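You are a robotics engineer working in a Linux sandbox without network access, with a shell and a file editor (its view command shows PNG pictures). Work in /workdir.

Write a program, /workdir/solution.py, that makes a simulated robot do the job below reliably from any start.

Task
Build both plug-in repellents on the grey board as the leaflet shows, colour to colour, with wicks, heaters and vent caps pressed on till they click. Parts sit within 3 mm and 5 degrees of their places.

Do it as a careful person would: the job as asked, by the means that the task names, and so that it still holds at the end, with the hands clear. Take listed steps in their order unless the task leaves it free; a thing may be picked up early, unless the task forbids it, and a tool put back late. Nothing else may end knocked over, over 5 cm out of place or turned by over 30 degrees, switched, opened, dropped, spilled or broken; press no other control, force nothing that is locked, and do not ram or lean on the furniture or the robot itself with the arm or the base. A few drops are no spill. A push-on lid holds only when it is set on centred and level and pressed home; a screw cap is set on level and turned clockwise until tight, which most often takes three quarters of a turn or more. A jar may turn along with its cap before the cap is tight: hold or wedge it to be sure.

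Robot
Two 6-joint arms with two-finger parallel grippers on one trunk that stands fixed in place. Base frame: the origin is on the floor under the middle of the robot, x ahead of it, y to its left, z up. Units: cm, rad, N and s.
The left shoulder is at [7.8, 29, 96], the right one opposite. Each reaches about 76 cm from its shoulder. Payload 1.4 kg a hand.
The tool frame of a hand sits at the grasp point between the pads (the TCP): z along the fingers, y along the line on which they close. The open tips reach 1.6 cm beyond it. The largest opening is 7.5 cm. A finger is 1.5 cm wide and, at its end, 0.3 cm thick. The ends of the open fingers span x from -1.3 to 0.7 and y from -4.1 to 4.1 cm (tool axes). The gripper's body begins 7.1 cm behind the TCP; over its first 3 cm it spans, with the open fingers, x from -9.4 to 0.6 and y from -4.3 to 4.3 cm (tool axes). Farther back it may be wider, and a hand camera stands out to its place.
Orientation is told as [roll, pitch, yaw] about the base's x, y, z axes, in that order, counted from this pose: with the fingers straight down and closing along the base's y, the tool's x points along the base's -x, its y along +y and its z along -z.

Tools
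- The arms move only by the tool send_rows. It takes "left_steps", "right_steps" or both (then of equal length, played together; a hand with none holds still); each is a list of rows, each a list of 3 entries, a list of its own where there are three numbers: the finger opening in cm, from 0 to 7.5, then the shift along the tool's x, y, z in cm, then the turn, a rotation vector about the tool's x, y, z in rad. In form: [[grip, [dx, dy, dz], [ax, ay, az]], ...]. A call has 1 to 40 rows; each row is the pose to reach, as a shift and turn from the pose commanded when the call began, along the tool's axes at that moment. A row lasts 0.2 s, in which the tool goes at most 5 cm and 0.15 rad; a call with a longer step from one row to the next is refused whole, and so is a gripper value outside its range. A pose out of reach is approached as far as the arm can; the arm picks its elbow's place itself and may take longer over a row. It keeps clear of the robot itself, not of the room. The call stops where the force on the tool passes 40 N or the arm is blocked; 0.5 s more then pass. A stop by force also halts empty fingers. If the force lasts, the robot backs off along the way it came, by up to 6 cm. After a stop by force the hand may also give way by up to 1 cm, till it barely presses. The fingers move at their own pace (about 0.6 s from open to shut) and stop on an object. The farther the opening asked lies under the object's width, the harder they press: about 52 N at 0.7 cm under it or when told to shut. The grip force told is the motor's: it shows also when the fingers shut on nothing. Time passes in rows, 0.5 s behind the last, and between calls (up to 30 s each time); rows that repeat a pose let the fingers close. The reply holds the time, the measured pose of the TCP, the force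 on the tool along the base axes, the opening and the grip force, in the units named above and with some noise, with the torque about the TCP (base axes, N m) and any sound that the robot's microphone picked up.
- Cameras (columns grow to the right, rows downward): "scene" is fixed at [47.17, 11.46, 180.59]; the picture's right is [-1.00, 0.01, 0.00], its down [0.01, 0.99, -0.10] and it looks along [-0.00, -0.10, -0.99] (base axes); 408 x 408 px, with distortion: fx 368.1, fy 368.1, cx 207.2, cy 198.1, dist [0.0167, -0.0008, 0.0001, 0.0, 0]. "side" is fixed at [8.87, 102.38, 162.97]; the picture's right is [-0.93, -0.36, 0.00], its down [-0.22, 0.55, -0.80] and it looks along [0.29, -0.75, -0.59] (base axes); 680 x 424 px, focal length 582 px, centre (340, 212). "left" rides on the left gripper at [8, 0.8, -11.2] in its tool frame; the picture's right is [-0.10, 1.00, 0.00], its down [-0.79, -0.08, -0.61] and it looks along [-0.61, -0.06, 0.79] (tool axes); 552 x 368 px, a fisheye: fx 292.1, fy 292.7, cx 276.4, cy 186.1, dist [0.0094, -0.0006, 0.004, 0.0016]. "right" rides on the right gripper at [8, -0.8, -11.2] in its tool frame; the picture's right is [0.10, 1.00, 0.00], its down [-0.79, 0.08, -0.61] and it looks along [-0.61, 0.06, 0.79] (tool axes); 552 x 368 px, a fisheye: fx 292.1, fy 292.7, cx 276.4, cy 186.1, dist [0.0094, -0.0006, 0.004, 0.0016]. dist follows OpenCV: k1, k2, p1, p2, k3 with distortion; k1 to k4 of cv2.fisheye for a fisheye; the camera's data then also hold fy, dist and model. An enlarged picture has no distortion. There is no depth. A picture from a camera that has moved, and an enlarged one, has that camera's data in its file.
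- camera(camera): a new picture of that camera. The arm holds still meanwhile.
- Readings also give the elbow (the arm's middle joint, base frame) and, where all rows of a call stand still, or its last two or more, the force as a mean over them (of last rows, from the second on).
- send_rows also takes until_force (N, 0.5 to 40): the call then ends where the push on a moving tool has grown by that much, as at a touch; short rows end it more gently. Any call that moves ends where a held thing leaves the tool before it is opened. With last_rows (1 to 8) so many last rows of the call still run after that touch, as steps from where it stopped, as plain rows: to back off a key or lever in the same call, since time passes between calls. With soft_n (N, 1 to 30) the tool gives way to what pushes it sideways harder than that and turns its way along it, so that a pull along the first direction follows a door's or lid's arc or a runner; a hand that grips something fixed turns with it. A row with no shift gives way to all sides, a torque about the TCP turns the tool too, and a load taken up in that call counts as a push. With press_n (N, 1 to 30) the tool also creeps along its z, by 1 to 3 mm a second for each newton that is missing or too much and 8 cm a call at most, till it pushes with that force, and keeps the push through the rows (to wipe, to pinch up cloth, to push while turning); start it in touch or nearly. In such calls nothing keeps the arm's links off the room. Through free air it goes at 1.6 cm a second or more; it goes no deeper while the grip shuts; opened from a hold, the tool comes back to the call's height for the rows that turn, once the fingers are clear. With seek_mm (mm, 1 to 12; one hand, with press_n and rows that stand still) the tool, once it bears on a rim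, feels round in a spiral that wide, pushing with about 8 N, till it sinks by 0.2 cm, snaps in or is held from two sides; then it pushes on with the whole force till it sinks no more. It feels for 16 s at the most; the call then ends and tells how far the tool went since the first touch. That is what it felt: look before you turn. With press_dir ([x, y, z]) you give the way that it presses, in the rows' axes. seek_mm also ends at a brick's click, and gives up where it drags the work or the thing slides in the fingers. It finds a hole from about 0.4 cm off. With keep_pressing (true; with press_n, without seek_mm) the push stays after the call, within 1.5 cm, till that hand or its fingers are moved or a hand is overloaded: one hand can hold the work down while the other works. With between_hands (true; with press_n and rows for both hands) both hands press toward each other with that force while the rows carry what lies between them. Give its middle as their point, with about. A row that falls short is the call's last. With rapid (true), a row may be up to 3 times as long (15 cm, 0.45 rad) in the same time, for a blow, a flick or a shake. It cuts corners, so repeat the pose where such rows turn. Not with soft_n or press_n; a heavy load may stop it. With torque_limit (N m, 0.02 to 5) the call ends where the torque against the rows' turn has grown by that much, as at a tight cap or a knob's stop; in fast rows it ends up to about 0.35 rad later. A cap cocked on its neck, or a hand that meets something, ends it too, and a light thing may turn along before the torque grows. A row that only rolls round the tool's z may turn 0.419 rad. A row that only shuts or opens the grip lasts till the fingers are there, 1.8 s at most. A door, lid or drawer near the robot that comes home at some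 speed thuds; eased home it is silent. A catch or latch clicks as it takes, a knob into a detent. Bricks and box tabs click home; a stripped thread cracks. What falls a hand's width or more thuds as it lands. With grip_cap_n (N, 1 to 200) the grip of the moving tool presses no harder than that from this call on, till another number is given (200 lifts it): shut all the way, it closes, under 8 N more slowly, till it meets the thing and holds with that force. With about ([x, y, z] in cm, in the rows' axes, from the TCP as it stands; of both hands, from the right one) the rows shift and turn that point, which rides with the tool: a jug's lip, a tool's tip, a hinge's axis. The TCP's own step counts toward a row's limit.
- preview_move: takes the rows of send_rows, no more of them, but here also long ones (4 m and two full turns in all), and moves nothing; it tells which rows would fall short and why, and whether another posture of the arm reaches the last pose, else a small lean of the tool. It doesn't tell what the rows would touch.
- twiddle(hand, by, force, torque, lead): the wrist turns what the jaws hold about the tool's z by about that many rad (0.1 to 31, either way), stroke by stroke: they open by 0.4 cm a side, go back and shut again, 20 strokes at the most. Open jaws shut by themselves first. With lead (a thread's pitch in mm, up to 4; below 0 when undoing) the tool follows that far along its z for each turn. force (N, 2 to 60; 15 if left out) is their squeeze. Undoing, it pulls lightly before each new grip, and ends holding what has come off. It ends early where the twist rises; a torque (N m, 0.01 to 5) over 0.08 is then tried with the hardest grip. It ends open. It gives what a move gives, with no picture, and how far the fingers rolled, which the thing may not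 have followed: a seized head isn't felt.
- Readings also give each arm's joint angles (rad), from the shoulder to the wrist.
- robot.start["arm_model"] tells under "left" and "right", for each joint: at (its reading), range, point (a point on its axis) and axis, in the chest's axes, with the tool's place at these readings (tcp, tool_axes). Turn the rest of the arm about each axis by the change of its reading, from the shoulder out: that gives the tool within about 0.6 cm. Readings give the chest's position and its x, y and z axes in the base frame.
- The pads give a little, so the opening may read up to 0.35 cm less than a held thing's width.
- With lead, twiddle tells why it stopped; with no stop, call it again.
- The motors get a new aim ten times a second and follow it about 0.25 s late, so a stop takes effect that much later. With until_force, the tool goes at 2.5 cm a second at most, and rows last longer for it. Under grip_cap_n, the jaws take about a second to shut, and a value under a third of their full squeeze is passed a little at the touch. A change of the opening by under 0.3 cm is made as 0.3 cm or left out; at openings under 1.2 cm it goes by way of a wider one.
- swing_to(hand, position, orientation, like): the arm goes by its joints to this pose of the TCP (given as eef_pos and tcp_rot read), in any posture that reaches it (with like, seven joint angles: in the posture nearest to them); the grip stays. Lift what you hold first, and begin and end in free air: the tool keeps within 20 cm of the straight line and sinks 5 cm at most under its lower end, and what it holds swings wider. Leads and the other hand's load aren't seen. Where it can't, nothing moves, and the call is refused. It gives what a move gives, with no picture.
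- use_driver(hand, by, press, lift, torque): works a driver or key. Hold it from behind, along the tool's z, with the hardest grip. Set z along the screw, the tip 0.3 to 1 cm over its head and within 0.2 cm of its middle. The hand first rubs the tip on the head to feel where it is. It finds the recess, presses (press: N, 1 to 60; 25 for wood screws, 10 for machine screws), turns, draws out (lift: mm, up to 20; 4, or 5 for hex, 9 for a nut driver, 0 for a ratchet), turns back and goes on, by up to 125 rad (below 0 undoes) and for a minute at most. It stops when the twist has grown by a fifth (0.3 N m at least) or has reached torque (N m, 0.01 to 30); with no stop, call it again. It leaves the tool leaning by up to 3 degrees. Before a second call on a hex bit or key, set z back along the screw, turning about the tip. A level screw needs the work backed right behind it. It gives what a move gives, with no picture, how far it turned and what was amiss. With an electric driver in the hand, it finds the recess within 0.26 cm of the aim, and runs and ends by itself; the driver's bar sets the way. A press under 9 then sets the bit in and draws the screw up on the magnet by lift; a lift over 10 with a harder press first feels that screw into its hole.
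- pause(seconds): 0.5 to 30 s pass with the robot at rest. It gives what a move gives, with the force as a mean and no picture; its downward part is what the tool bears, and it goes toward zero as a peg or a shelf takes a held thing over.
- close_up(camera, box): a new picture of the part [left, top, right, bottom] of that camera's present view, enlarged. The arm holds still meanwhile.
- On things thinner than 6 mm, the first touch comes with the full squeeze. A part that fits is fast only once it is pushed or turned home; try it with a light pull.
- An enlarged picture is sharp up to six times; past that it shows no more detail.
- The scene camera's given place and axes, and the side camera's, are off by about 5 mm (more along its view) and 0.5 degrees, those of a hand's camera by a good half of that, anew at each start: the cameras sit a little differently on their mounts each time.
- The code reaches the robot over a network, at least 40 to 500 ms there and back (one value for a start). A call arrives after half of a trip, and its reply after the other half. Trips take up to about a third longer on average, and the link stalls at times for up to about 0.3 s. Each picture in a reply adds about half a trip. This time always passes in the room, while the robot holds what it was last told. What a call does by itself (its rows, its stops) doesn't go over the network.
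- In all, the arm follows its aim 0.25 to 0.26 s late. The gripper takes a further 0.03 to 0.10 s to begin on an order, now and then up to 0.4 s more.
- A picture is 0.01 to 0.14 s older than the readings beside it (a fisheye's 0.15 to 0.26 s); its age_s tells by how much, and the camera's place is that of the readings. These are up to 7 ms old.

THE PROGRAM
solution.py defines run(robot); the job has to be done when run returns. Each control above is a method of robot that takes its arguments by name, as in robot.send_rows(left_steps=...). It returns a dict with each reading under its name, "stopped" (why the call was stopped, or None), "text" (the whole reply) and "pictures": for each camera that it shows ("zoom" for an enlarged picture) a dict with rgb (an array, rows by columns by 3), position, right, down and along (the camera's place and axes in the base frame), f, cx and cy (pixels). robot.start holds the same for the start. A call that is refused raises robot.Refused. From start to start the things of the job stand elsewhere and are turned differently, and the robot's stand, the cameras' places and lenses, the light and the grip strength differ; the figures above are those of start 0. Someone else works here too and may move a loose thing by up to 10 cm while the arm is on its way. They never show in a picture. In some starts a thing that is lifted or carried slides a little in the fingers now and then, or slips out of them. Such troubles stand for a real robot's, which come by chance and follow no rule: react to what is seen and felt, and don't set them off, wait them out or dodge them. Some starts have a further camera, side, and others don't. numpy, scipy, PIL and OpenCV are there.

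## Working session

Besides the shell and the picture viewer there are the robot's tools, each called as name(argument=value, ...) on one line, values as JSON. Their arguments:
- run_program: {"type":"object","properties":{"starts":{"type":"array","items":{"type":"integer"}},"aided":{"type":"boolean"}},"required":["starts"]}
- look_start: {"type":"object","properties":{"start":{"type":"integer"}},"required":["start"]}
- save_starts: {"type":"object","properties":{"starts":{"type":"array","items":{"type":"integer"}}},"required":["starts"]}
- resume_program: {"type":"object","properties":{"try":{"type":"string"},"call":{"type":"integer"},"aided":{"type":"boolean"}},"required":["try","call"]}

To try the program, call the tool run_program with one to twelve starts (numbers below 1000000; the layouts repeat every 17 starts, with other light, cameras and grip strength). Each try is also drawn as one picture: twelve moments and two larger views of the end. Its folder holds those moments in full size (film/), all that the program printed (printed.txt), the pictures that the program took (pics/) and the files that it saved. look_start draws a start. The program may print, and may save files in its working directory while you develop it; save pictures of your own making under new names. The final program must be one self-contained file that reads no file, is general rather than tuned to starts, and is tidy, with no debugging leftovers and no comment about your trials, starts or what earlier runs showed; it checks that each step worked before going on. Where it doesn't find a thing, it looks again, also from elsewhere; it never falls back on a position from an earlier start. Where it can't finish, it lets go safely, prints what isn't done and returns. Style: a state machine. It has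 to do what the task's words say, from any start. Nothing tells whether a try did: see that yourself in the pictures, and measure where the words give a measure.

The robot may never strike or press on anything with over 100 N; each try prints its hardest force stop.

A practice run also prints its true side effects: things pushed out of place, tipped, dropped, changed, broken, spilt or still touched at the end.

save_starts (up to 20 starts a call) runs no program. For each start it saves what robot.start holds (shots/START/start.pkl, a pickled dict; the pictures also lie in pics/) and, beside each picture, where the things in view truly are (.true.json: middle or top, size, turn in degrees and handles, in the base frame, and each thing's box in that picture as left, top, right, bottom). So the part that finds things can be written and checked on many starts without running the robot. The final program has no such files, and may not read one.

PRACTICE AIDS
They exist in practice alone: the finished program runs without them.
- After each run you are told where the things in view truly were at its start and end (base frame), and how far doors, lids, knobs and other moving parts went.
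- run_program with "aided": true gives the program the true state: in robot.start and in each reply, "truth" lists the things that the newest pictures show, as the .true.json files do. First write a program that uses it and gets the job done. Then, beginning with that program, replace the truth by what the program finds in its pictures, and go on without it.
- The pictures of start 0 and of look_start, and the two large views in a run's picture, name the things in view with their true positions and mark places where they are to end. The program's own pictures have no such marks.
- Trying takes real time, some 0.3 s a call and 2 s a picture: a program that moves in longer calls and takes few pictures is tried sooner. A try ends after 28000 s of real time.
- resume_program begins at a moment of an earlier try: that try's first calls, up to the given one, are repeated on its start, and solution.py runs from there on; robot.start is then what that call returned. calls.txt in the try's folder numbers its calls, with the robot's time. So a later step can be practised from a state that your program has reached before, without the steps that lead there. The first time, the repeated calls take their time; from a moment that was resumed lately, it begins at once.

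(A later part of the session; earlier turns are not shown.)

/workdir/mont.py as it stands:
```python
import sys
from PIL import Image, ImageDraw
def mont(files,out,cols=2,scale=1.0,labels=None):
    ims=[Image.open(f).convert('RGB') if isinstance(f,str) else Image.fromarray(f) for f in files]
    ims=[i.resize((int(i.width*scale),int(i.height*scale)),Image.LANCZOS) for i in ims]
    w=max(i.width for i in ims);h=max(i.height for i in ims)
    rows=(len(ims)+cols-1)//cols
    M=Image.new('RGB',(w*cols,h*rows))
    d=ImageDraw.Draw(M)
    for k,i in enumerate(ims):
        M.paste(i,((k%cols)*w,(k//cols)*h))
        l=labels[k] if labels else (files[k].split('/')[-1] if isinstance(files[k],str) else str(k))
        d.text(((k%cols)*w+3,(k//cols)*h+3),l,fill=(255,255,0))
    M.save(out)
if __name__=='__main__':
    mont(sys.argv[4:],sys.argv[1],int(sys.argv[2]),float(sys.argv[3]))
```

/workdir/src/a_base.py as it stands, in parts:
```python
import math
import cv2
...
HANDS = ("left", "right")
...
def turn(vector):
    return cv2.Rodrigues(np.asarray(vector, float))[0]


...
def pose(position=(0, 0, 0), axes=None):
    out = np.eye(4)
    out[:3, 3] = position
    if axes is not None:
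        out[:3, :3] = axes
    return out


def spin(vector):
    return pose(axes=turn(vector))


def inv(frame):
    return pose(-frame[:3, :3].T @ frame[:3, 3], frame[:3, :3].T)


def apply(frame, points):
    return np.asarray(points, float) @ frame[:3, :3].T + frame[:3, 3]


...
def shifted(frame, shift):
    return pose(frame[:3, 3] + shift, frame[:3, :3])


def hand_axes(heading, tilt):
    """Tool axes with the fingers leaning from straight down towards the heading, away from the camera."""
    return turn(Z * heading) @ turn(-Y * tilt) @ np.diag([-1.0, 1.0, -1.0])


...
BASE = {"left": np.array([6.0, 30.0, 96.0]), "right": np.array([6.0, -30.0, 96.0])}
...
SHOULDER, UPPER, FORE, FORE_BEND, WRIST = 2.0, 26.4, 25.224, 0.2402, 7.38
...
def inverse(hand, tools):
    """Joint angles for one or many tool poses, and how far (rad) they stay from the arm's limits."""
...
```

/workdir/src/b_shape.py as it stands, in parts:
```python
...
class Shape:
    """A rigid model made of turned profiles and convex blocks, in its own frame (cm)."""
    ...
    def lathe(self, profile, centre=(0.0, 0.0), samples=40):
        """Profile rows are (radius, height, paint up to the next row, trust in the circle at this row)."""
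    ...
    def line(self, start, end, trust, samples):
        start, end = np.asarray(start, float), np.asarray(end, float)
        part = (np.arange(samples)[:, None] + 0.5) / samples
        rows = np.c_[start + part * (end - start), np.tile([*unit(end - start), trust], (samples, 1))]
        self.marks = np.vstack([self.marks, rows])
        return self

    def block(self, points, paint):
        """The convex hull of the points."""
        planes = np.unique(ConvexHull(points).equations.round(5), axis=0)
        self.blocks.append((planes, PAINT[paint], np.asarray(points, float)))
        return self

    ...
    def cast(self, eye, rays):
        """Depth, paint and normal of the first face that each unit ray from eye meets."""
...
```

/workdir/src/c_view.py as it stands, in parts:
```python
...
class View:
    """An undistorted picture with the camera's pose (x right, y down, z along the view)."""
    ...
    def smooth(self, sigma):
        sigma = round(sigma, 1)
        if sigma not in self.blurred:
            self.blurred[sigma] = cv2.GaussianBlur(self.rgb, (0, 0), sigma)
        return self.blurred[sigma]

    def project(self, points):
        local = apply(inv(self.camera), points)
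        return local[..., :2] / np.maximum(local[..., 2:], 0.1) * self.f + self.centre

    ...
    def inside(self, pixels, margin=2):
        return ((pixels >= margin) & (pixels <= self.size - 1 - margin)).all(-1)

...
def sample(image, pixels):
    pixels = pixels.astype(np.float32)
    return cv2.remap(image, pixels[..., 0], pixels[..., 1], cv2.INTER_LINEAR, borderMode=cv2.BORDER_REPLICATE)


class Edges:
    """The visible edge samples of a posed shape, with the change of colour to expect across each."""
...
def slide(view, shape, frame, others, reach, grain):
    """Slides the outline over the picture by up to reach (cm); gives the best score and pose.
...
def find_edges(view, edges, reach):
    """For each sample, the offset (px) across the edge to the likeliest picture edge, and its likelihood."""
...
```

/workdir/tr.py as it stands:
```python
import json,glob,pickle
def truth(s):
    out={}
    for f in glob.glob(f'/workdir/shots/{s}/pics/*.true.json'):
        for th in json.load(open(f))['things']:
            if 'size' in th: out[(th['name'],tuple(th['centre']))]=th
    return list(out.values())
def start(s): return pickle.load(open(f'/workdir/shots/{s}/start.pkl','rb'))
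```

```bash
cd /workdir
cat > src/d_parts.py <<'E'


# ---------------------------------------------------------------- the hand and the things of the job

TIP, TIP_FRONT, TIP_BACK = 1.6, 0.55, -0.64
FINGER = np.array([[TIP, TIP_BACK, 0.0, 0.28], [-1.03, -2.8, 0.04, 0.76], [-5.4, -6.94, 0.3, 2.55]])
SIDES = {"orange": -5.5, "blue": 5.5}
RING_Y, SOCKET, PLATE_TOP, STRIP_TOP, BLOCK_TOP = -1.95, 5.2, 1.2, 6.4, 4.7


def fingers_shape(gap):
    shape = Shape()
    for side in (-1, 1):
        tip, knee, root = ([(x, side * (gap / 2 + y), z) for x in (TIP_FRONT, back) for y in (inner, outer)]
                           for z, back, inner, outer in FINGER)
        shape.block(tip + knee, "black").block(knee + root, "black")
        shape.line(tip[0], tip[1], 1, 4).line(tip[0], tip[2], 1, 6)
        for corner in (1, 2):
            shape.line(tip[corner], knee[corner], 1, 12).line(knee[corner], root[corner], 1, 12)
    return shape.block(CORNERS * [10.25, 13, 3] + [-9.6, -6.5, -9.3], "black")


@functools.lru_cache(None)
def hand_cloud(gap):
    """Points on the fingers, the gripper's body, its motor and its camera, in the tool frame."""
    points = []
    for z in (1.6, 1.0, 0.3, -0.4, -1.03, -2.0, -3.0, -4.2, -5.4):
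        back, inner, outer = (np.interp(-z, -FINGER[:, 0], column) for column in FINGER.T[1:])
        points += [(x, side * (gap / 2 + y), z) for side in (-1, 1) for y in (inner, outer)
                   for x in np.linspace(back, TIP_FRONT, 3 if z > -1.5 else 4)]
    half = max(4.3, gap / 2 + 2.75)
    points += [(x, y, z) for z in (-6.4, -9.6) for x in np.linspace(-10, 0.65, 5) for y in np.linspace(-half, half, 5)]
    points += [(-4.4 + 3.1 * math.cos(a), 3.1 * math.sin(a), z) for z in (-12, -14.5, -17, -19.5) for a in range(6)]
    points += [(x, 0, -12.5) for x in (0.5, 2.5, 4.5, 6.5)] + list(CORNERS * [2.6, 4, 2.6] + [7.6, -2, -13.7])
    return np.array(points + [(10.2, 0, -11.1), (8.9, 0, -11.1)])


def grip(point, depth, heading, tilt):
    """The tool pose that has this point between its pads, depth beyond the TCP."""
    return pose(point, hand_axes(heading, tilt)) @ pose((0.1 * (TIP - depth), 0, -depth))


class Kind:
    """A sort of thing: its looks, the room it takes, how it rests on the table and how it is held.

    Solids are rows (is round, low corner, high corner). Grips are rows (tool pose, width, cost)."""

    def __init__(self, name, shape, solids, rests=(np.eye(4),), grips=(), turned=False):
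        self.name, self.shape, self.solids, self.rests, self.turned = name, shape, solids, rests, turned
        points = []
        for is_round, low, high in solids:
            angle = np.arange(8) * np.pi / 4
            rim = np.c_[np.cos(angle), np.sin(angle)]
            rim = rim if is_round else np.round(rim)
            points += [np.add(low, np.subtract(high, low) * [*(0.5 + 0.5 * xy), z]) for xy in rim for z in (0, 0.5, 1)]
        self.cloud = np.array(points)
        self.middle = (self.cloud.min(0) + self.cloud.max(0)) / 2
        self.radius = np.linalg.norm(self.cloud - self.middle, axis=1).max()
        self.grips = [row for row in grips if self.distance(apply(row[0], hand_cloud(row[1] + 0.4))).min() > 0.12]

    def distance(self, points):
        """Signed distance of points in the thing's frame from its solids."""
        nearest = np.full(len(points), np.inf)
        for is_round, low, high in self.solids:
            half, offset = np.subtract(high, low) / 2, points - np.add(high, low) / 2
            out = np.abs(offset) - half
            if is_round:
                out = np.c_[np.hypot(offset[:, 0], offset[:, 1]) - half[0], out[:, 2]]
            nearest = np.minimum(nearest, np.linalg.norm(np.maximum(out, 0), axis=1) + np.minimum(out.max(1), 0))
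        return nearest


def cylinder(radius, low, high, x=0.0, y=0.0):
    return True, (x - radius, y - radius, low), (x + radius, y + radius, high)


def lying(radius, middle):
    return pose(Z * radius) @ spin(Y * np.pi / 2) @ pose(-Z * middle)


PITCHES = np.radians(np.arange(-176.25, 180, 7.5))
TILTS = np.radians(np.arange(-45, 68, 7.5))


def board_kind():
    shape = Shape().box((-11, -6.25, 0), (11, 6.25, PLATE_TOP), "plate", 0.3, (24, 14, 1))
    shape.box((-10, 0.86, PLATE_TOP), (10, 5.645, STRIP_TOP), "white", 1.0, (30, 8, 8))
    solids = [(False, (-11, -6.25, 0), (11, 6.25, PLATE_TOP)), (False, (-10, 0.85, 0), (10, 5.65, STRIP_TOP))]
    top = STRIP_TOP + 0.005
    for colour, x in SIDES.items():
        shape.lathe([(2.35, PLATE_TOP, colour, 0.6), (2.35, 2.5, colour, 1), (1.9, 2.5, colour, 1),
                     (1.9, PLATE_TOP, colour, 0.4)], (x, RING_Y))
        shape.lathe([(2.005, top, colour, 0.7), (1.845, top, colour, 0.7)], (x, RING_Y + SOCKET))
        for side in (-0.95, 0.95):
            shape.lathe([(0.26, top, "hole", 0.3), (0, top, "hole", 0)], (x + side, RING_Y + SOCKET))
        solids.append(cylinder(2.35, 0, 2.5, x, RING_Y))
    return Kind("board", shape, solids)


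def block_kind():
    low, high = (-3, -8.5, 0), (3, 8.5, BLOCK_TOP)
    return Kind("block", Shape().box(low, high, "wood", 1, (8, 20, 6)), [(False, low, high)])


def leaflet_kind():
    """The frame lies in the sheet: x along its foot, z up its slope, y into the stand behind it."""
    shape = Shape().block(CORNERS * [42, 0.3, 30] - [21, 0, 0], "white")
    for start, end in (((-21, 0, 0), (21, 0, 0)), ((-21, 0, 30), (21, 0, 30)),
                       ((-21, 0, 0), (-21, 0, 30)), ((21, 0, 0), (21, 0, 30))):
        shape.line(start, end, 1, 30)
    return Kind("leaflet", shape, [(False, (-21, 0, 0), (21, 16, 30))], [spin(-X * 0.49)])


def bottle_kind():
    shape = Shape().lathe([(0, 0, "amber", 0), (1.6, 0, "amber", 0.4), (1.8, 0.2, "amber", 0.4), (1.8, 1.62, "white", 1),
                           (1.8, 3.42, "amber", 1), (1.8, 3.8, "amber", 0), (1.715, 4.04, "amber", 0),
                           (1.05, 4.5, "amber", 0), (0.795, 4.6, "amber", 0.4), (0.795, 5.4, "amber", 1),
                           (0.535, 5.4, "hole", 1), (0.535, 4.0, "hole", 0), (0, 4.0, "hole", 0)])
    grips = [(grip(Z * 3.1, 0.3, 0, pitch), 3.6, 0.0) for pitch in PITCHES]
    return Kind("bottle", shape, [cylinder(1.8, 0, 4.2), cylinder(0.8, 0, 5.4)],
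                [np.eye(4), lying(1.8, 2.7)], grips, True)


def wick_kind():
    shape = Shape().lathe([(0, 0, "black", 0), (0.25, 0, "black", 1), (0.35, 0.25, "black", 0), (0.35, 4.9, "hole", 0),
                           (0.88, 4.9, "grey", 0), (0.88, 4.0, "white", 0.5), (1.15, 4.0, "white", 1),
                           (1.15, 5.22, "white", 0.7), (1.07, 5.3, "white", 0.7), (0.35, 5.3, "black", 1),
                           (0.35, 6.85, "black", 0), (0.25, 7.1, "black", 1), (0, 7.1, "black", 0)])
    grips = [(grip(Z * 4.65, 0.98, 0, pitch), 2.3, 0.0) for pitch in PITCHES]
    return Kind("wick", shape, [cylinder(0.35, 0, 7.1), cylinder(1.15, 4.0, 5.3)], [lying(1.15, 3.55)], grips, True)


def cap_kind(colour):
    shape = Shape().lathe([(1.55, 0, colour, 1), (2.1, 0, colour, 1), (2.1, 1.7, colour, 1), (0.59, 1.7, colour, 1),
                           (0.59, 1.0, colour, 1), (1.55, 1.0, colour, 0.5), (1.55, 0, colour, 0)])
    grips = [(grip(Z * (0.85 + 0.42 * np.sign(math.cos(pitch))), 0.85, 0, pitch), 4.2, 0.0) for pitch in PITCHES]
    return Kind("cap", shape, [cylinder(2.1, 0, 1.7)],
                [np.eye(4), lying(2.1, 0.85), pose(Z * 1.7) @ spin(X * np.pi)], grips, True)


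def heater_kind(colour):
    shape = Shape().lathe([(1.3, 0, "white", 1), (2.5, 0, "white", 1), (2.5, 0.37, colour, 1), (2.5, 2.57, "white", 1),
                           (2.5, 3.0, "white", 1), (1.5, 3.0, "grey", 1), (1.5, 3.8, "grey", 1), (0.635, 3.8, "grey", 1),
                           (0.635, 2.0, "hole", 0), (1.3, 2.0, "hole", 0), (1.3, 0, "hole", 0)])
    shape.box((-1.74, 1.7, 0), (1.74, 6.85, 2.42), colour, 0.7, (10, 14, 7))
    for side in (-0.95, 0.95):
        shape.lathe([(0, -1.8, "steel", 0), (0.2, -1.8, "steel", 0.3), (0.2, 0, "steel", 0)], (side, SOCKET))
    solids = [cylinder(2.5, 0, 3.0), cylinder(1.5, 0, 3.8), (False, (-1.74, 0, 0), (1.74, 6.85, 2.42)),
              (False, (-1.15, 5.0, -1.8), (1.15, 5.4, 0))]
    grips = []
    for tilt in TILTS:
        for along in (-np.pi / 2, np.pi / 2):
            grips += [(grip((0, y, 1.55), 0.6, along, tilt), 3.48, cost) for y, cost in ((4.5, 0.0), (5.5, 0.3))]
            grips += [(grip(Z * 1.75, 0.4, along + swing, tilt), 5.0, 1.0 + swing ** 2)
                      for swing in np.radians(np.arange(-36, 37, 12))]
    rests = [spin(X * 0.233) @ pose((0, 2.5, 0))]
    return Kind("heater", shape, solids, [pose((0, -4.5, 0)) @ rest for rest in rests], grips)


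BOARD, BLOCK, LEAFLET, BOTTLE, WICK = board_kind(), block_kind(), leaflet_kind(), bottle_kind(), wick_kind()
HEATER = {colour: heater_kind(colour) for colour in SIDES}
CAP = {colour: cap_kind(colour) for colour in SIDES}
ROBOT = Kind("robot", Shape(), [(False, (-8, -42.5, 81), (17, 42.5, 86)), cylinder(6.5, 0, 175, -1, 0),
                                cylinder(5.5, 86, 100, 6, 30), cylinder(5.5, 86, 100, 6, -30)])
HEATER_ON_BLOCK = pose((0, 1.0, BLOCK_TOP))

# Per part: its height over the table when home; the ways down from clear of everything, from just short of
# the first touch, and from where it may be let go; the point and the finger opening to press it home with.
Seat = collections.namedtuple("Seat", "height clear mouth loose press_point press_gap")
SEATS = {"bottle": Seat(PLATE_TOP, 6.5, 1.9, 0.0, None, None),
         "wick": Seat(1.7, 6.5, 5.4, 1.2, (0, 0, 5.3), 0.9),
         "heater": Seat(STRIP_TOP, 4.5, 2.9, 0.0, (0, 4.4, 2.42), 1.2),
         "cap": Seat(STRIP_TOP + 3.0, 3.5, 1.3, 0.0, (0, 0, 1.7), 2.2)}


class Thing:
    def __init__(self, kind, frame):
        self.kind, self.pose = kind, frame

    @property
    def body(self):
        return self.kind.shape, self.pose

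    @property
    def middle(self):
        return apply(self.pose, self.kind.middle)

    def distance(self, points):
        return self.kind.distance(apply(inv(self.pose), points))
E
sed -i 's/^import math$/import collections\nimport functools\nimport math\n/' src/a_base.py
cat > src/f_plan.py <<'E'


# ---------------------------------------------------------------- planning grips and ways

HOVER, SPARE_GAP, REGRASP_COST = 5.5, 1.8, 4.0
Move = collections.namedtuple("Move", "hand width tool goal seated")


def clearances(things, points, margins):
    """The distance of each point from the table and the things, in multiples of its margin."""
    flat, margins = points.reshape(-1, 3), np.broadcast_to(margins, points.shape[:-1]).ravel()
    distance = flat[:, 2] - TABLE_Z
    for thing in things:
        corners = apply(thing.pose, thing.kind.cloud)
        near = np.flatnonzero(flat[:, 2] < corners[:, 2].max() + 3 * margins)
        beyond = np.abs(flat[near, :2] - (corners.max(0) + corners.min(0))[:2] / 2) - np.ptp(corners, axis=0)[:2] / 2
        near = near[beyond.max(1) < 3 * margins[near] + 0.5]
        distance[near] = np.minimum(distance[near], thing.distance(flat[near]))
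    return (distance / margins).reshape(points.shape[:-1])


def placed(frames, points):
    return np.einsum("...ij,pj->...pi", frames[..., :3, :3], points) + frames[..., None, :3, 3]


def arm_points(hand, q):
    """Points along the forearm and the wrist link."""
    angles = np.stack([q[..., 1], q[..., 1] + q[..., 2] - FORE_BEND, q[..., 1:4].sum(-1)], -1)
    lengths = np.array([[UPPER, FORE * part, WRIST * end] for part, end in ((0.4, 0), (0.7, 0), (1, 0), (1, 1))]).T
    reach, rise = SHOULDER + np.sin(angles) @ lengths, np.cos(angles) @ lengths
    return BASE[hand] + np.stack([reach * np.cos(q[..., :1]), reach * np.sin(q[..., :1]), rise], -1)


def hand_room(things, hand, tools, gap, slack=0.0):
    """Room (1 is just enough) about the finger ends, and about the rest of the hand and arm, at each tool pose."""
    cloud = hand_cloud(round(gap, 1))
    size = np.linalg.norm(cloud * [1, 0, 1], axis=1)
    room = clearances(things, placed(tools, cloud), 0.06 + 0.07 * size + slack)
    arm = clearances(things, arm_points(hand, inverse(hand, tools)[0]), 5.0 + slack)
    return room[..., size < 3.5].min(-1), np.minimum(room[..., size >= 3.5].min(-1), arm.min(-1) ** 3)


def raised(tools, heights):
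    out = np.repeat(tools[..., None, :, :], len(heights), -3)
    out[..., 2, 3] += heights
    return out


def posture_costs(hand, tools, rise):
    """How awkward each tool pose is for the arm, there and rise above it; infinite where it can't be had."""
    q, margin = inverse(hand, raised(tools, (0.0, rise)))
    q, margin = q[..., 0, :], margin.min(-1)
    cost = 0.012 / np.maximum(margin, 0.01) ** 2 + 0.5 * q[..., 4] ** 2 + 0.1 * q[..., 5] ** 2 + 6 * tools[..., 2, 1] ** 2
    outer = placed(tools, np.array([(10.2, 0, -11.1), (-10, 0, -6.4)]))[..., 2].min(-1)
    return np.where((margin > 0.05) & (outer > TABLE_Z + 1) & (np.abs(tools[..., 2, 1]) < 0.3)
                    & (tools[..., 2, 2] < -0.4), cost, np.inf)


def room_costs(things, hand, tools, gap, rise):
    ends, rest = (room.min(-1) for room in hand_room(things, hand, raised(tools, (0, 0.25 * rise, 0.6 * rise, rise)), gap))
    return np.where(np.minimum(ends, rest) >= 1, 0.7 * np.exp(1 - ends) + 2 * np.exp(1.5 * (1 - rest)), np.inf)


def rate_grips(things, kind, frame, grips, rise, checked=True, hands=HANDS):
    """For a thing at frame: the cost of each grip for each hand, and the spin of the thing that has this cost."""
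    level = -math.atan2(frame[2, 0], frame[2, 1]) + np.pi / 2 if abs(frame[2, 2]) < 0.7 else 0.0
    frames = np.array([frame @ spin(Z * (level + angle))
                       for angle in (np.radians(np.arange(0, 360, 10)) if kind.turned else [0.0])])
    tools = frames[:, None] @ np.array([row[0] for row in grips])
    widths = np.array([row[1] for row in grips])
    costs = np.full((len(HANDS), *tools.shape[:2]), np.inf)
    steep = (tools[..., 2, 2] < -0.4) & (np.abs(tools[..., 2, 1]) < 0.3)
    for hand in hands:
        cost = costs[HANDS.index(hand)]
        cost[steep] = posture_costs(hand, tools[steep], rise)
        for width in np.unique(widths) if checked else ():
            chosen = np.isfinite(cost) & (widths == width)
            if chosen.any():
                cost[chosen] += room_costs(things, hand, tools[chosen], width + SPARE_GAP, rise)
    return costs.min(1), frames[costs.argmin(1)]


def plan_move(things, part, seat, spots, held=None):
    """The first move on the cheapest way of the part to its seat, with up to two stops on the table.

    held is (hand, grip, width) when the part is in a hand already."""
    kind, way = part.kind, SEATS[part.kind.name]
    others = [thing for thing in things if thing is not part]
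    grips = kind.grips + ([(held[1], held[2], 0.0)] if held else [])
    if held:
        start = np.full((len(HANDS), len(grips)), np.inf)
        start[HANDS.index(held[0]), -1] = 0.0
    else:
        start, start_frames = rate_grips(things, kind, part.pose, grips, HOVER)
    if not np.isfinite(start).any():
        return None
    goal, goal_frames = rate_grips(others, kind, shifted(seat, Z * way.loose), grips, way.clear - way.loose)
    goal += [row[2] + (0.8 * math.acos(-row[0][2, 2]) ** 2 if not way.loose else 0) for row in grips]
    rests, tables, checked, chain = [], np.full((1, *goal.shape), np.inf), {}, []
    if (start + goal).min() > 2 * REGRASP_COST:
        rests = [pose((*spot, TABLE_Z)) @ spin(Z * angle) @ rest for spot in spots for rest in kind.rests[:2]
                 for angle in ([0.0] if kind.turned and abs(rest[2, 2]) > 0.9 else np.radians(np.arange(0, 360, 20)))]
    if rests:
        tables = 1.0 + np.array([rate_grips(others, kind, rest, grips, HOVER, False)[0] for rest in rests])
    for _ in range(60):
        carry, onward = [goal], []
        for _ in range(2):
            onward.append(REGRASP_COST + (tables + carry[-1]).min((1, 2)))
            carry.append(np.minimum(goal, (tables + onward[-1][:, None, None]).min(0)))
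        total = start + carry[-1]
        first = choice = np.unravel_index(total.argmin(), total.shape)
        if not np.isfinite(total[first]):
            return None
        chain = []
        for depth in (1, 0):
            if goal[choice] > carry[depth + 1][choice]:
                chain.append((tables[:, choice[0], choice[1]] + onward[depth]).argmin())
                choice = np.unravel_index((tables[chain[-1]] + carry[depth]).argmin(), total.shape)
        if all(index in checked for index in chain):
            frame = checked[chain[0]][first] if chain else shifted(goal_frames[first], -Z * way.loose)
            tool = None if held else start_frames[first] @ grips[first[1]][0]
            return Move(HANDS[first[0]], grips[first[1]][1], tool, frame, not chain)
        for index in set(chain) - set(checked):
            tables[index], checked[index] = rate_grips(others + [Thing(kind, rests[index])], kind, rests[index], grips, HOVER)
    return None
E
cat > dv.py <<'E'
import sys,pickle,time,glob,os
for f in sorted(glob.glob('/workdir/src/*.py')): exec(compile(open(f).read(),f,'exec'))
from mont import mont
import tr
np.set_printoptions(precision=3,suppress=True,linewidth=170)
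def draw(view,bodies,others=(),k=1,img=None,col=(0,255,0)):
    im=np.ascontiguousarray(view.rgb.clip(0,255).astype(np.uint8)) if img is None else img
    if img is None and k!=1: im=cv2.resize(im,None,fx=k,fy=k,interpolation=cv2.INTER_CUBIC)
    for s,T in bodies:
        e=Edges(view,s,T,others)
        if not len(e): continue
        o,f=find_edges(view,e,3)
        for p,oo,ff in zip(e.pixels,o,f):
            c=col if (abs(oo)<1.5 and ff>0.3) else (255,0,0)
            cv2.circle(im,tuple((((p+0.5)*k-0.5)*16).astype(int)),14,c,-1,cv2.LINE_AA,4)
    return im
def yawp(x,y,z,deg): return pose((x,y,z),turn(Z*np.radians(deg)))
def from_truth(ths):
    out=[]
    for t in ths:
        n=t['name']; x,y,z=t['centre']; P=yawp(x,y,74,t.get('yaw',0)); c='orange' if 'orange' in n else 'blue'
        if n=='repellent board': out.append(Thing(BOARD,P))
        elif n=='parts block': out.append(Thing(BLOCK,P))
        elif n=='refill bottle': out.append(Thing(BOTTLE,P))
        elif n=='wick plug': out.append(Thing(WICK,P@spin(Z*np.pi)@WICK.rests[0]))
        elif 'heater' in n: out.append(Thing(HEATER[c],P@pose((0,-2.2,4.7))))
        elif 'vent cap' in n: out.append(Thing(CAP[c],P))
        elif n=='leaflet' and y>-40: out.append(Thing(LEAFLET,P@pose((0,-9.65,0))@LEAFLET.rests[0]))
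    return out
E
python3 - <<'E'
from dv import *
for s in range(17):
    have=[k for k in range(s,1100,17) if os.path.exists(f'shots/{k}')]
    print(s,have,[[ (t['centre'],t['yaw']) for t in tr.truth(k) if t['name']=='leaflet'] for k in have])
print(len(BOTTLE.grips),len(WICK.grips),len(CAP['blue'].grips),len(HEATER['blue'].grips))
print([(round(np.degrees(np.arccos(-g[0][2,2]))*np.sign(-g[0][2,0])*-1),g[0][1,3].round(1)) for g in HEATER['blue'].grips if g[1]<4])
E
```

```text
0 [0, 17, 34, 1003] [[], [], [], []]
1 [1, 18, 35] [[], [], []]
2 [2, 19, 36] [[], [], [([63.6, 2.3, 87.3], -89.0)]]
3 [3, 20, 37] [[], [], []]
4 [4] [[]]
5 [5] [[]]
6 [6] [[]]
7 [7] [[]]
8 [8, 25, 42] [[], [([70.1, -6.9, 87.3], -136.0)], [([70.1, -6.9, 87.3], -135.0)]]
9 [9] [[([69.0, -2.1, 87.3], -92.0)]]
10 [10, 27, 44] [[([68.2, -8.7, 87.3], -136.0)], [([68.2, -8.7, 87.3], -136.0)], [([68.2, -8.7, 87.3], -136.0)]]
11 [11, 28, 45] [[], [], [([69.9, -6.2, 87.3], -135.0)]]
12 [12] [[]]
13 [13, 30, 47] [[([69.8, -6.2, 87.3], -133.0)], [([69.8, -6.2, 87.3], -133.0)], [([69.8, -6.2, 87.3], -133.0)]]
14 [14, 1000] [[], []]
15 [15, 1001] [[([63.9, 5.0, 87.3], -90.0)], [([63.9, 5.0, 87.3], -90.0)]]
16 [16, 1002] [[], []]
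48 48 48 185
[(45, np.float64(4.9)), (45, np.float64(5.9)), (38, np.float64(4.8)), (38, np.float64(5.8)), (30, np.float64(4.7)), (30, np.float64(5.7)), (23, np.float64(4.6)), (23, np.float64(5.6)), (15, np.float64(5.4)), (15, np.float64(4.6)), (15, np.float64(5.6)), (8, np.float64(5.5)), (8, np.float64(4.5)), (8, np.float64(5.5)), (0, np.float64(4.6)), (0, np.float64(5.6)), (0, np.float64(4.4)), (0, np.float64(5.4)), (-8, np.float64(4.7)), (-8, np.float64(5.7)), (-8, np.float64(4.3)), (-8, np.float64(5.3)), (-15, np.float64(4.8)), (-15, np.float64(5.8)), (-15, np.float64(4.2)), (-15, np.float64(5.2)), (-23, np.float64(4.8)), (-23, np.float64(5.8)), (-23, np.float64(4.2)), (-23, np.float64(5.2)), (-30, np.float64(4.9)), (-30, np.float64(5.9)), (-30, np.float64(4.1)), (-30, np.float64(5.1)), (-38, np.float64(4.9)), (-38, np.float64(5.9)), (-38, np.float64(4.1)), (-38, np.float64(5.1)), (-45, np.float64(5.0)), (-45, np.float64(6.0)), (-45, np.float64(4.0)), (-45, np.float64(5.0)), (-52, np.float64(5.0)), (-52, np.float64(6.0)), (-52, np.float64(4.0)), (-52, np.float64(5.0)), (-60, np.float64(5.1)), (-60, np.float64(6.1)), (-60, np.float64(4.9)), (-68, np.float64(5.1)), (-68, np.float64(6.1))]
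```

```bash
cd /workdir && cat > c1.py <<'E'
from dv import *
def feats(rgb):
    lg=np.log(rgb+8.0); return np.stack([lg[...,0]-lg[...,1],lg[...,2]-lg[...,1],lg.mean(-1)],-1)
S={}
for s in sorted(int(d) for d in os.listdir('shots')):
  for cam in ('scene','side'):
    st=tr.start(s)
    if cam not in st['pictures']: continue
    v=View(st['pictures'][cam]); th=[t for t in from_truth(tr.truth(s))]
    F=feats(v.smooth(0.5))
    g=v.project(np.stack(np.meshgrid(np.arange(25,75,1.),np.arange(-35,50,1.),[74.]),-1).reshape(-1,3)); g=g[v.inside(g)]
    f=sample(F,g[None])[0]; ref=np.array([-0.24,-0.14,0])
    for w in (0.15,0.08,0.05,0.04):
        m=np.linalg.norm((f-ref)[:,:2],axis=1)<w; ref=np.median(f[m],0)
    if cam=='scene': print(s,ref,m.mean().round(2),end=' ')
    S.setdefault('table',[]).append(f[np.linalg.norm((f-ref)[:,:2],axis=1)<0.1][::10]-ref)
    ok=[]
    for t in th:
        sc,P=slide(v,t.kind.shape,t.pose,[o.body for o in th if o is not t],1.8,0.3)
        t.pose=P; t.sc=sc
        if cam=='scene': print(t.kind.name[:2],'%.2f'%sc,end=' ')
    if cam=='scene': print()
    for t in th:
        if t.sc<0.5: continue
        c=v.project(apply(t.pose,t.kind.cloud)); lo=np.maximum(c.min(0).astype(int)-2,0); hi=np.minimum(c.max(0).astype(int)+3,v.size)
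        if (hi-lo).min()<3: continue
        px=np.stack(np.meshgrid(np.arange(lo[0],hi[0]),np.arange(lo[1],hi[1])),-1)
        d,p,n=v.cast([o.body for o in th],px.reshape(-1,2)); d0=v.cast([t.body],px.reshape(-1,2))[0]
        p=np.where(np.isfinite(d0)&(d0<=d+1e-6),p,-1).reshape(px.shape[:2])
        for name,i in PAINT.items():
            m=cv2.erode((p==i).astype(np.uint8),np.ones((2,2) if name=='black' else (3,3),np.uint8))>0
            if m.any():
                a=F[px[m][:,1],px[m][:,0]]-ref
                S.setdefault(name+'_'+t.kind.name,[]).append(a[np.random.permutation(len(a))[:150]])
S={k:np.vstack(a) for k,a in S.items()}
pickle.dump(S,open('v/col.pkl','wb'))
for k,a in sorted(S.items()): print(k.ljust(16),len(a),np.percentile(a,10,0),np.median(a,0),np.percentile(a,90,0))
E
python3 c1.py
```

```text
0 [-0.177 -0.082  4.716] 0.52 bo 0.46 bo 0.20 bo 0.23 wi 0.22 he 0.67 ca 0.36 wi 0.18 he 0.65 ca 0.40 bl 0.57 bl 0.60 
1 [-0.193 -0.046  4.96 ] 0.41 bo 0.60 bo 0.25 bo 0.19 wi 0.30 he 0.30 ca 0.55 wi 0.59 he 0.59 ca 0.55 bl 0.25 bl 0.22 
2 [-0.193 -0.062  4.705] 0.56 bo 0.58 bo 0.30 bo 0.47 wi 0.62 he 0.83 ca 0.61 wi 0.69 he 0.62 ca 0.46 bl 0.66 
3 [-0.197 -0.073  4.733] 0.54 bo 0.48 bo 0.26 bo 0.33 wi 0.55 he 0.78 ca 0.59 wi 0.64 he 0.67 ca 0.53 bl 0.76 bl 0.59 
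4 [-0.216 -0.044  4.727] 0.49 bo 0.62 bo 0.28 bo 0.26 wi 0.64 he 0.72 ca 0.53 wi 0.63 he 0.31 ca 0.59 bl 0.29 bl 0.66 
5 [-0.23  -0.048  4.705] 0.53 bo 0.41 bo 0.22 bo 0.20 wi 0.54 he 0.69 ca 0.43 wi 0.56 he 0.63 ca 0.58 bl 0.51 bl 0.57 
6 [-0.203 -0.062  4.813] 0.56 bo 0.45 bo 0.21 bo 0.18 wi 0.52 he 0.74 ca 0.42 wi 0.62 he 0.63 ca 0.46 bl 0.52 bl 0.70 
7 [-0.243 -0.034  4.661] 0.46 bo 0.59 bo 0.24 bo 0.27 wi 0.60 he 0.73 ca 0.60 wi 0.62 he 0.60 ca 0.62 bl 0.53 
8 [-0.192 -0.064  4.838] 0.39 bo 0.58 bo 0.20 bo 0.25 wi 0.61 he 0.57 ca 0.48 wi 0.59 he 0.61 ca 0.60 bl 0.62 
9 [-0.181 -0.122  4.768] 0.58 bo 0.43 bo 0.25 bo 0.19 wi 0.54 he 0.79 ca 0.57 wi 0.61 he 0.64 ca 0.36 bl 0.49 bl 0.71 le 0.69 
10 [-0.17  -0.098  4.694] 0.38 bo 0.59 bo 0.26 bo 0.08 wi 0.55 he 0.66 ca 0.57 wi 0.31 he 0.63 ca 0.63 bl 0.62 le 0.57 
11 [-0.135 -0.107  4.798] 0.3 bo 0.42 bo 0.28 bo 0.28 wi 0.54 he 0.77 ca 0.62 wi 0.31 he 0.62 ca 0.67 bl 0.54 bl 0.73 
12 [-0.214 -0.091  4.763] 0.43 bo 0.60 bo 0.27 bo 0.37 wi 0.56 he 0.79 ca 0.51 wi 0.62 he 0.44 ca 0.58 bl 0.23 bl 0.71 
13 [-0.226 -0.077  4.675] 0.41 bo 0.62 bo 0.19 bo 0.29 wi 0.62 he 0.62 ca 0.56 wi 0.56 he 0.63 ca 0.60 bl 0.65 le 0.66 
14 [-0.22  -0.039  4.653] 0.55 bo 0.48 bo 0.22 bo 0.28 wi 0.59 he 0.61 ca 0.45 wi 0.53 he 0.67 ca 0.52 bl 0.55 bl 0.53 
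15 [-0.194 -0.066  4.708] 0.51 bo 0.55 bo 0.33 bo 0.35 wi 0.67 he 0.69 ca 0.41 wi 0.61 he 0.75 ca 0.36 bl 0.65 bl 0.63 le 0.67 
16 [-0.17  -0.082  4.818] 0.45 bo 0.55 bo 0.18 bo 0.22 wi 0.65 he 0.72 ca 0.56 wi 0.61 he 0.67 ca 0.59 bl 0.66 bl 0.64 
17 [-0.202 -0.051  4.795] 0.53 bo 0.48 bo 0.23 bo 0.23 wi 0.60 he 0.72 ca 0.45 wi 0.60 he 0.68 ca 0.46 bl 0.59 bl 0.67 
18 [-0.197 -0.09   4.842] 0.47 bo 0.54 bo 0.36 bo 0.36 wi 0.60 he 0.79 ca 0.58 wi 0.62 he 0.60 ca 0.52 bl 0.32 bl 0.76 
19 [-0.182 -0.05   4.743] 0.55 bo 0.63 bo 0.29 bo 0.45 wi 0.62 he 0.82 ca 0.63 wi 0.68 he 0.58 ca 0.51 bl 0.77 
20 [-0.202 -0.107  4.54 ] 0.5 bo 0.62 bo 0.33 bo 0.26 wi 0.62 he 0.83 ca 0.62 wi 0.65 he 0.38 ca 0.58 bl 0.19 bl 0.74 
25 [-0.271 -0.04   4.708] 0.44 bo 0.69 bo 0.26 bo 0.35 wi 0.63 he 0.67 ca 0.62 wi 0.61 he 0.69 ca 0.68 bl 0.69 le 0.67 
27 [-0.205 -0.091  4.865] 0.43 bo 0.67 bo 0.29 bo 0.32 wi 0.60 he 0.59 ca 0.59 wi 0.56 he 0.70 ca 0.68 bl 0.73 le 0.56 
28 [-0.205 -0.096  4.787] 0.38 bo 0.53 bo 0.23 bo 0.32 wi 0.56 he 0.63 ca 0.61 wi 0.30 he 0.66 ca 0.64 bl 0.65 
30 [-0.18  -0.078  4.798] 0.4 bo 0.61 bo 0.25 bo 0.24 wi 0.66 he 0.67 ca 0.63 wi 0.65 he 0.68 ca 0.65 bl 0.63 le 0.62 
34 [-0.192 -0.035  4.809] 0.51 bo 0.57 bo 0.32 bo 0.38 wi 0.58 he 0.83 ca 0.28 wi 0.65 he 0.67 ca 0.46 bl 0.82 bl 0.61 
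35 [-0.201 -0.061  4.708] 0.54 bo 0.46 bo 0.29 bo 0.19 wi 0.60 he 0.79 ca 0.53 wi 0.67 he 0.61 ca 0.37 bl 0.74 bl 0.50 
36 [-0.194 -0.068  4.679] 0.49 bo 0.46 bo 0.21 bo 0.25 wi 0.57 he 0.71 ca 0.39 wi 0.57 he 0.63 ca 0.34 bl 0.43 bl 0.54 le 0.58 
37 [-0.2   -0.074  4.753] 0.54 bo 0.61 bo 0.25 bo 0.32 wi 0.59 he 0.78 ca 0.61 wi 0.59 he 0.72 ca 0.65 bl 0.66 
42 [-0.225 -0.068  4.714] 0.44 bo 0.68 bo 0.29 bo 0.23 wi 0.65 he 0.70 ca 0.65 wi 0.59 he 0.70 ca 0.67 bl 0.61 le 0.67 
44 [-0.189 -0.052  4.736] 0.39 bo 0.51 bo 0.37 bo 0.25 wi 0.63 he 0.59 ca 0.50 wi 0.56 he 0.66 ca 0.60 bl 0.64 le 0.59 
45 [-0.206 -0.042  4.68 ] 0.36 bo 0.60 bo 0.28 bo 0.24 wi 0.54 he 0.65 ca 0.63 wi 0.26 he 0.64 ca 0.69 bl 0.65 le 0.53 
47 [-0.16  -0.076  4.837] 0.39 bo 0.62 bo 0.23 bo 0.34 wi 0.62 he 0.61 ca 0.57 wi 0.58 he 0.64 ca 0.62 bl 0.65 le 0.58 
1000 [-0.2   -0.058  4.787] 0.45 bo 0.54 bo 0.24 bo 0.21 wi 0.59 he 0.73 ca 0.59 wi 0.58 he 0.31 ca 0.38 bl 0.25 bl 0.67 
1001 [-0.202 -0.117  4.708] 0.49 bo 0.53 bo 0.23 bo 0.27 wi 0.58 he 0.74 ca 0.37 wi 0.11 he 0.61 ca 0.51 bl 0.53 bl 0.58 le 0.59 
1002 [-0.24  -0.009  4.845] 0.46 bo 0.53 bo 0.24 bo 0.31 wi 0.59 he 0.77 ca 0.60 wi 0.66 he 0.60 ca 0.49 bl 0.58 bl 0.56 
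1003 [-0.202 -0.027  4.815] 0.48 bo 0.46 bo 0.25 bo 0.22 wi 0.20 he 0.65 ca 0.31 wi 0.56 he 0.64 ca 0.50 bl 0.47 bl 0.55 
amber_bottle     4567 [ 0.235 -0.476 -0.77 ] [ 0.302 -0.393 -0.249] [ 0.332 -0.273  0.018]
black_wick       4350 [-0.024 -0.01  -1.221] [ 0.036  0.027 -0.897] [ 0.108  0.065 -0.51 ]
blue_board       3501 [-0.505  0.333 -1.754] [-0.32   0.447 -1.229] [-0.102  0.546 -0.536]
blue_cap         7724 [-0.359  0.334 -1.025] [-0.28   0.41  -0.381] [-0.184  0.446 -0.252]
blue_heater      9430 [-0.287  0.251 -0.957] [-0.191  0.37  -0.429] [-0.007  0.429 -0.118]
grey_heater      9811 [ 0.049  0.097 -0.965] [ 0.081  0.118 -0.325] [ 0.102  0.135 -0.226]
grey_wick        2 [ 0.084  0.002 -1.194] [ 0.118  0.031 -1.068] [ 0.151  0.059 -0.943]
hole_bottle      132 [ 0.354 -0.962 -1.973] [ 0.434 -0.686 -1.504] [ 0.581 -0.407 -0.901]
orange_board     3574 [ 0.51  -0.752 -1.63 ] [ 0.661 -0.451 -1.138] [ 0.826 -0.207 -0.372]
orange_cap       7925 [ 0.541 -0.59  -0.86 ] [ 0.628 -0.487 -0.236] [ 0.667 -0.351 -0.154]
orange_heater    10307 [ 0.488 -0.609 -0.877] [ 0.61  -0.46  -0.227] [ 0.664 -0.211  0.004]
plate_board      8994 [ 0.04   0.085 -0.802] [ 0.078  0.124 -0.453] [ 0.107  0.143 -0.296]
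table            14561 [-0.013 -0.012 -0.261] [ 0.001  0.001 -0.007] [0.025 0.017 0.117]
white_board      9000 [ 0.134  0.028 -0.209] [0.152 0.058 0.445] [0.167 0.07  0.537]
white_bottle     2175 [ 0.104 -0.046 -0.315] [ 0.129 -0.014 -0.094] [0.149 0.005 0.126]
white_heater     9604 [0.14  0.045 0.165] [0.154 0.062 0.335] [0.174 0.074 0.421]
white_leaflet    3600 [ 0.115  0.024 -0.422] [0.16  0.057 0.35 ] [0.176 0.082 0.483]
white_wick       3055 [0.124 0.038 0.023] [0.147 0.057 0.399] [0.158 0.067 0.538]
wood_block       15150 [ 0.272 -0.308 -0.781] [ 0.329 -0.239 -0.26 ] [ 0.363 -0.17   0.037]
```

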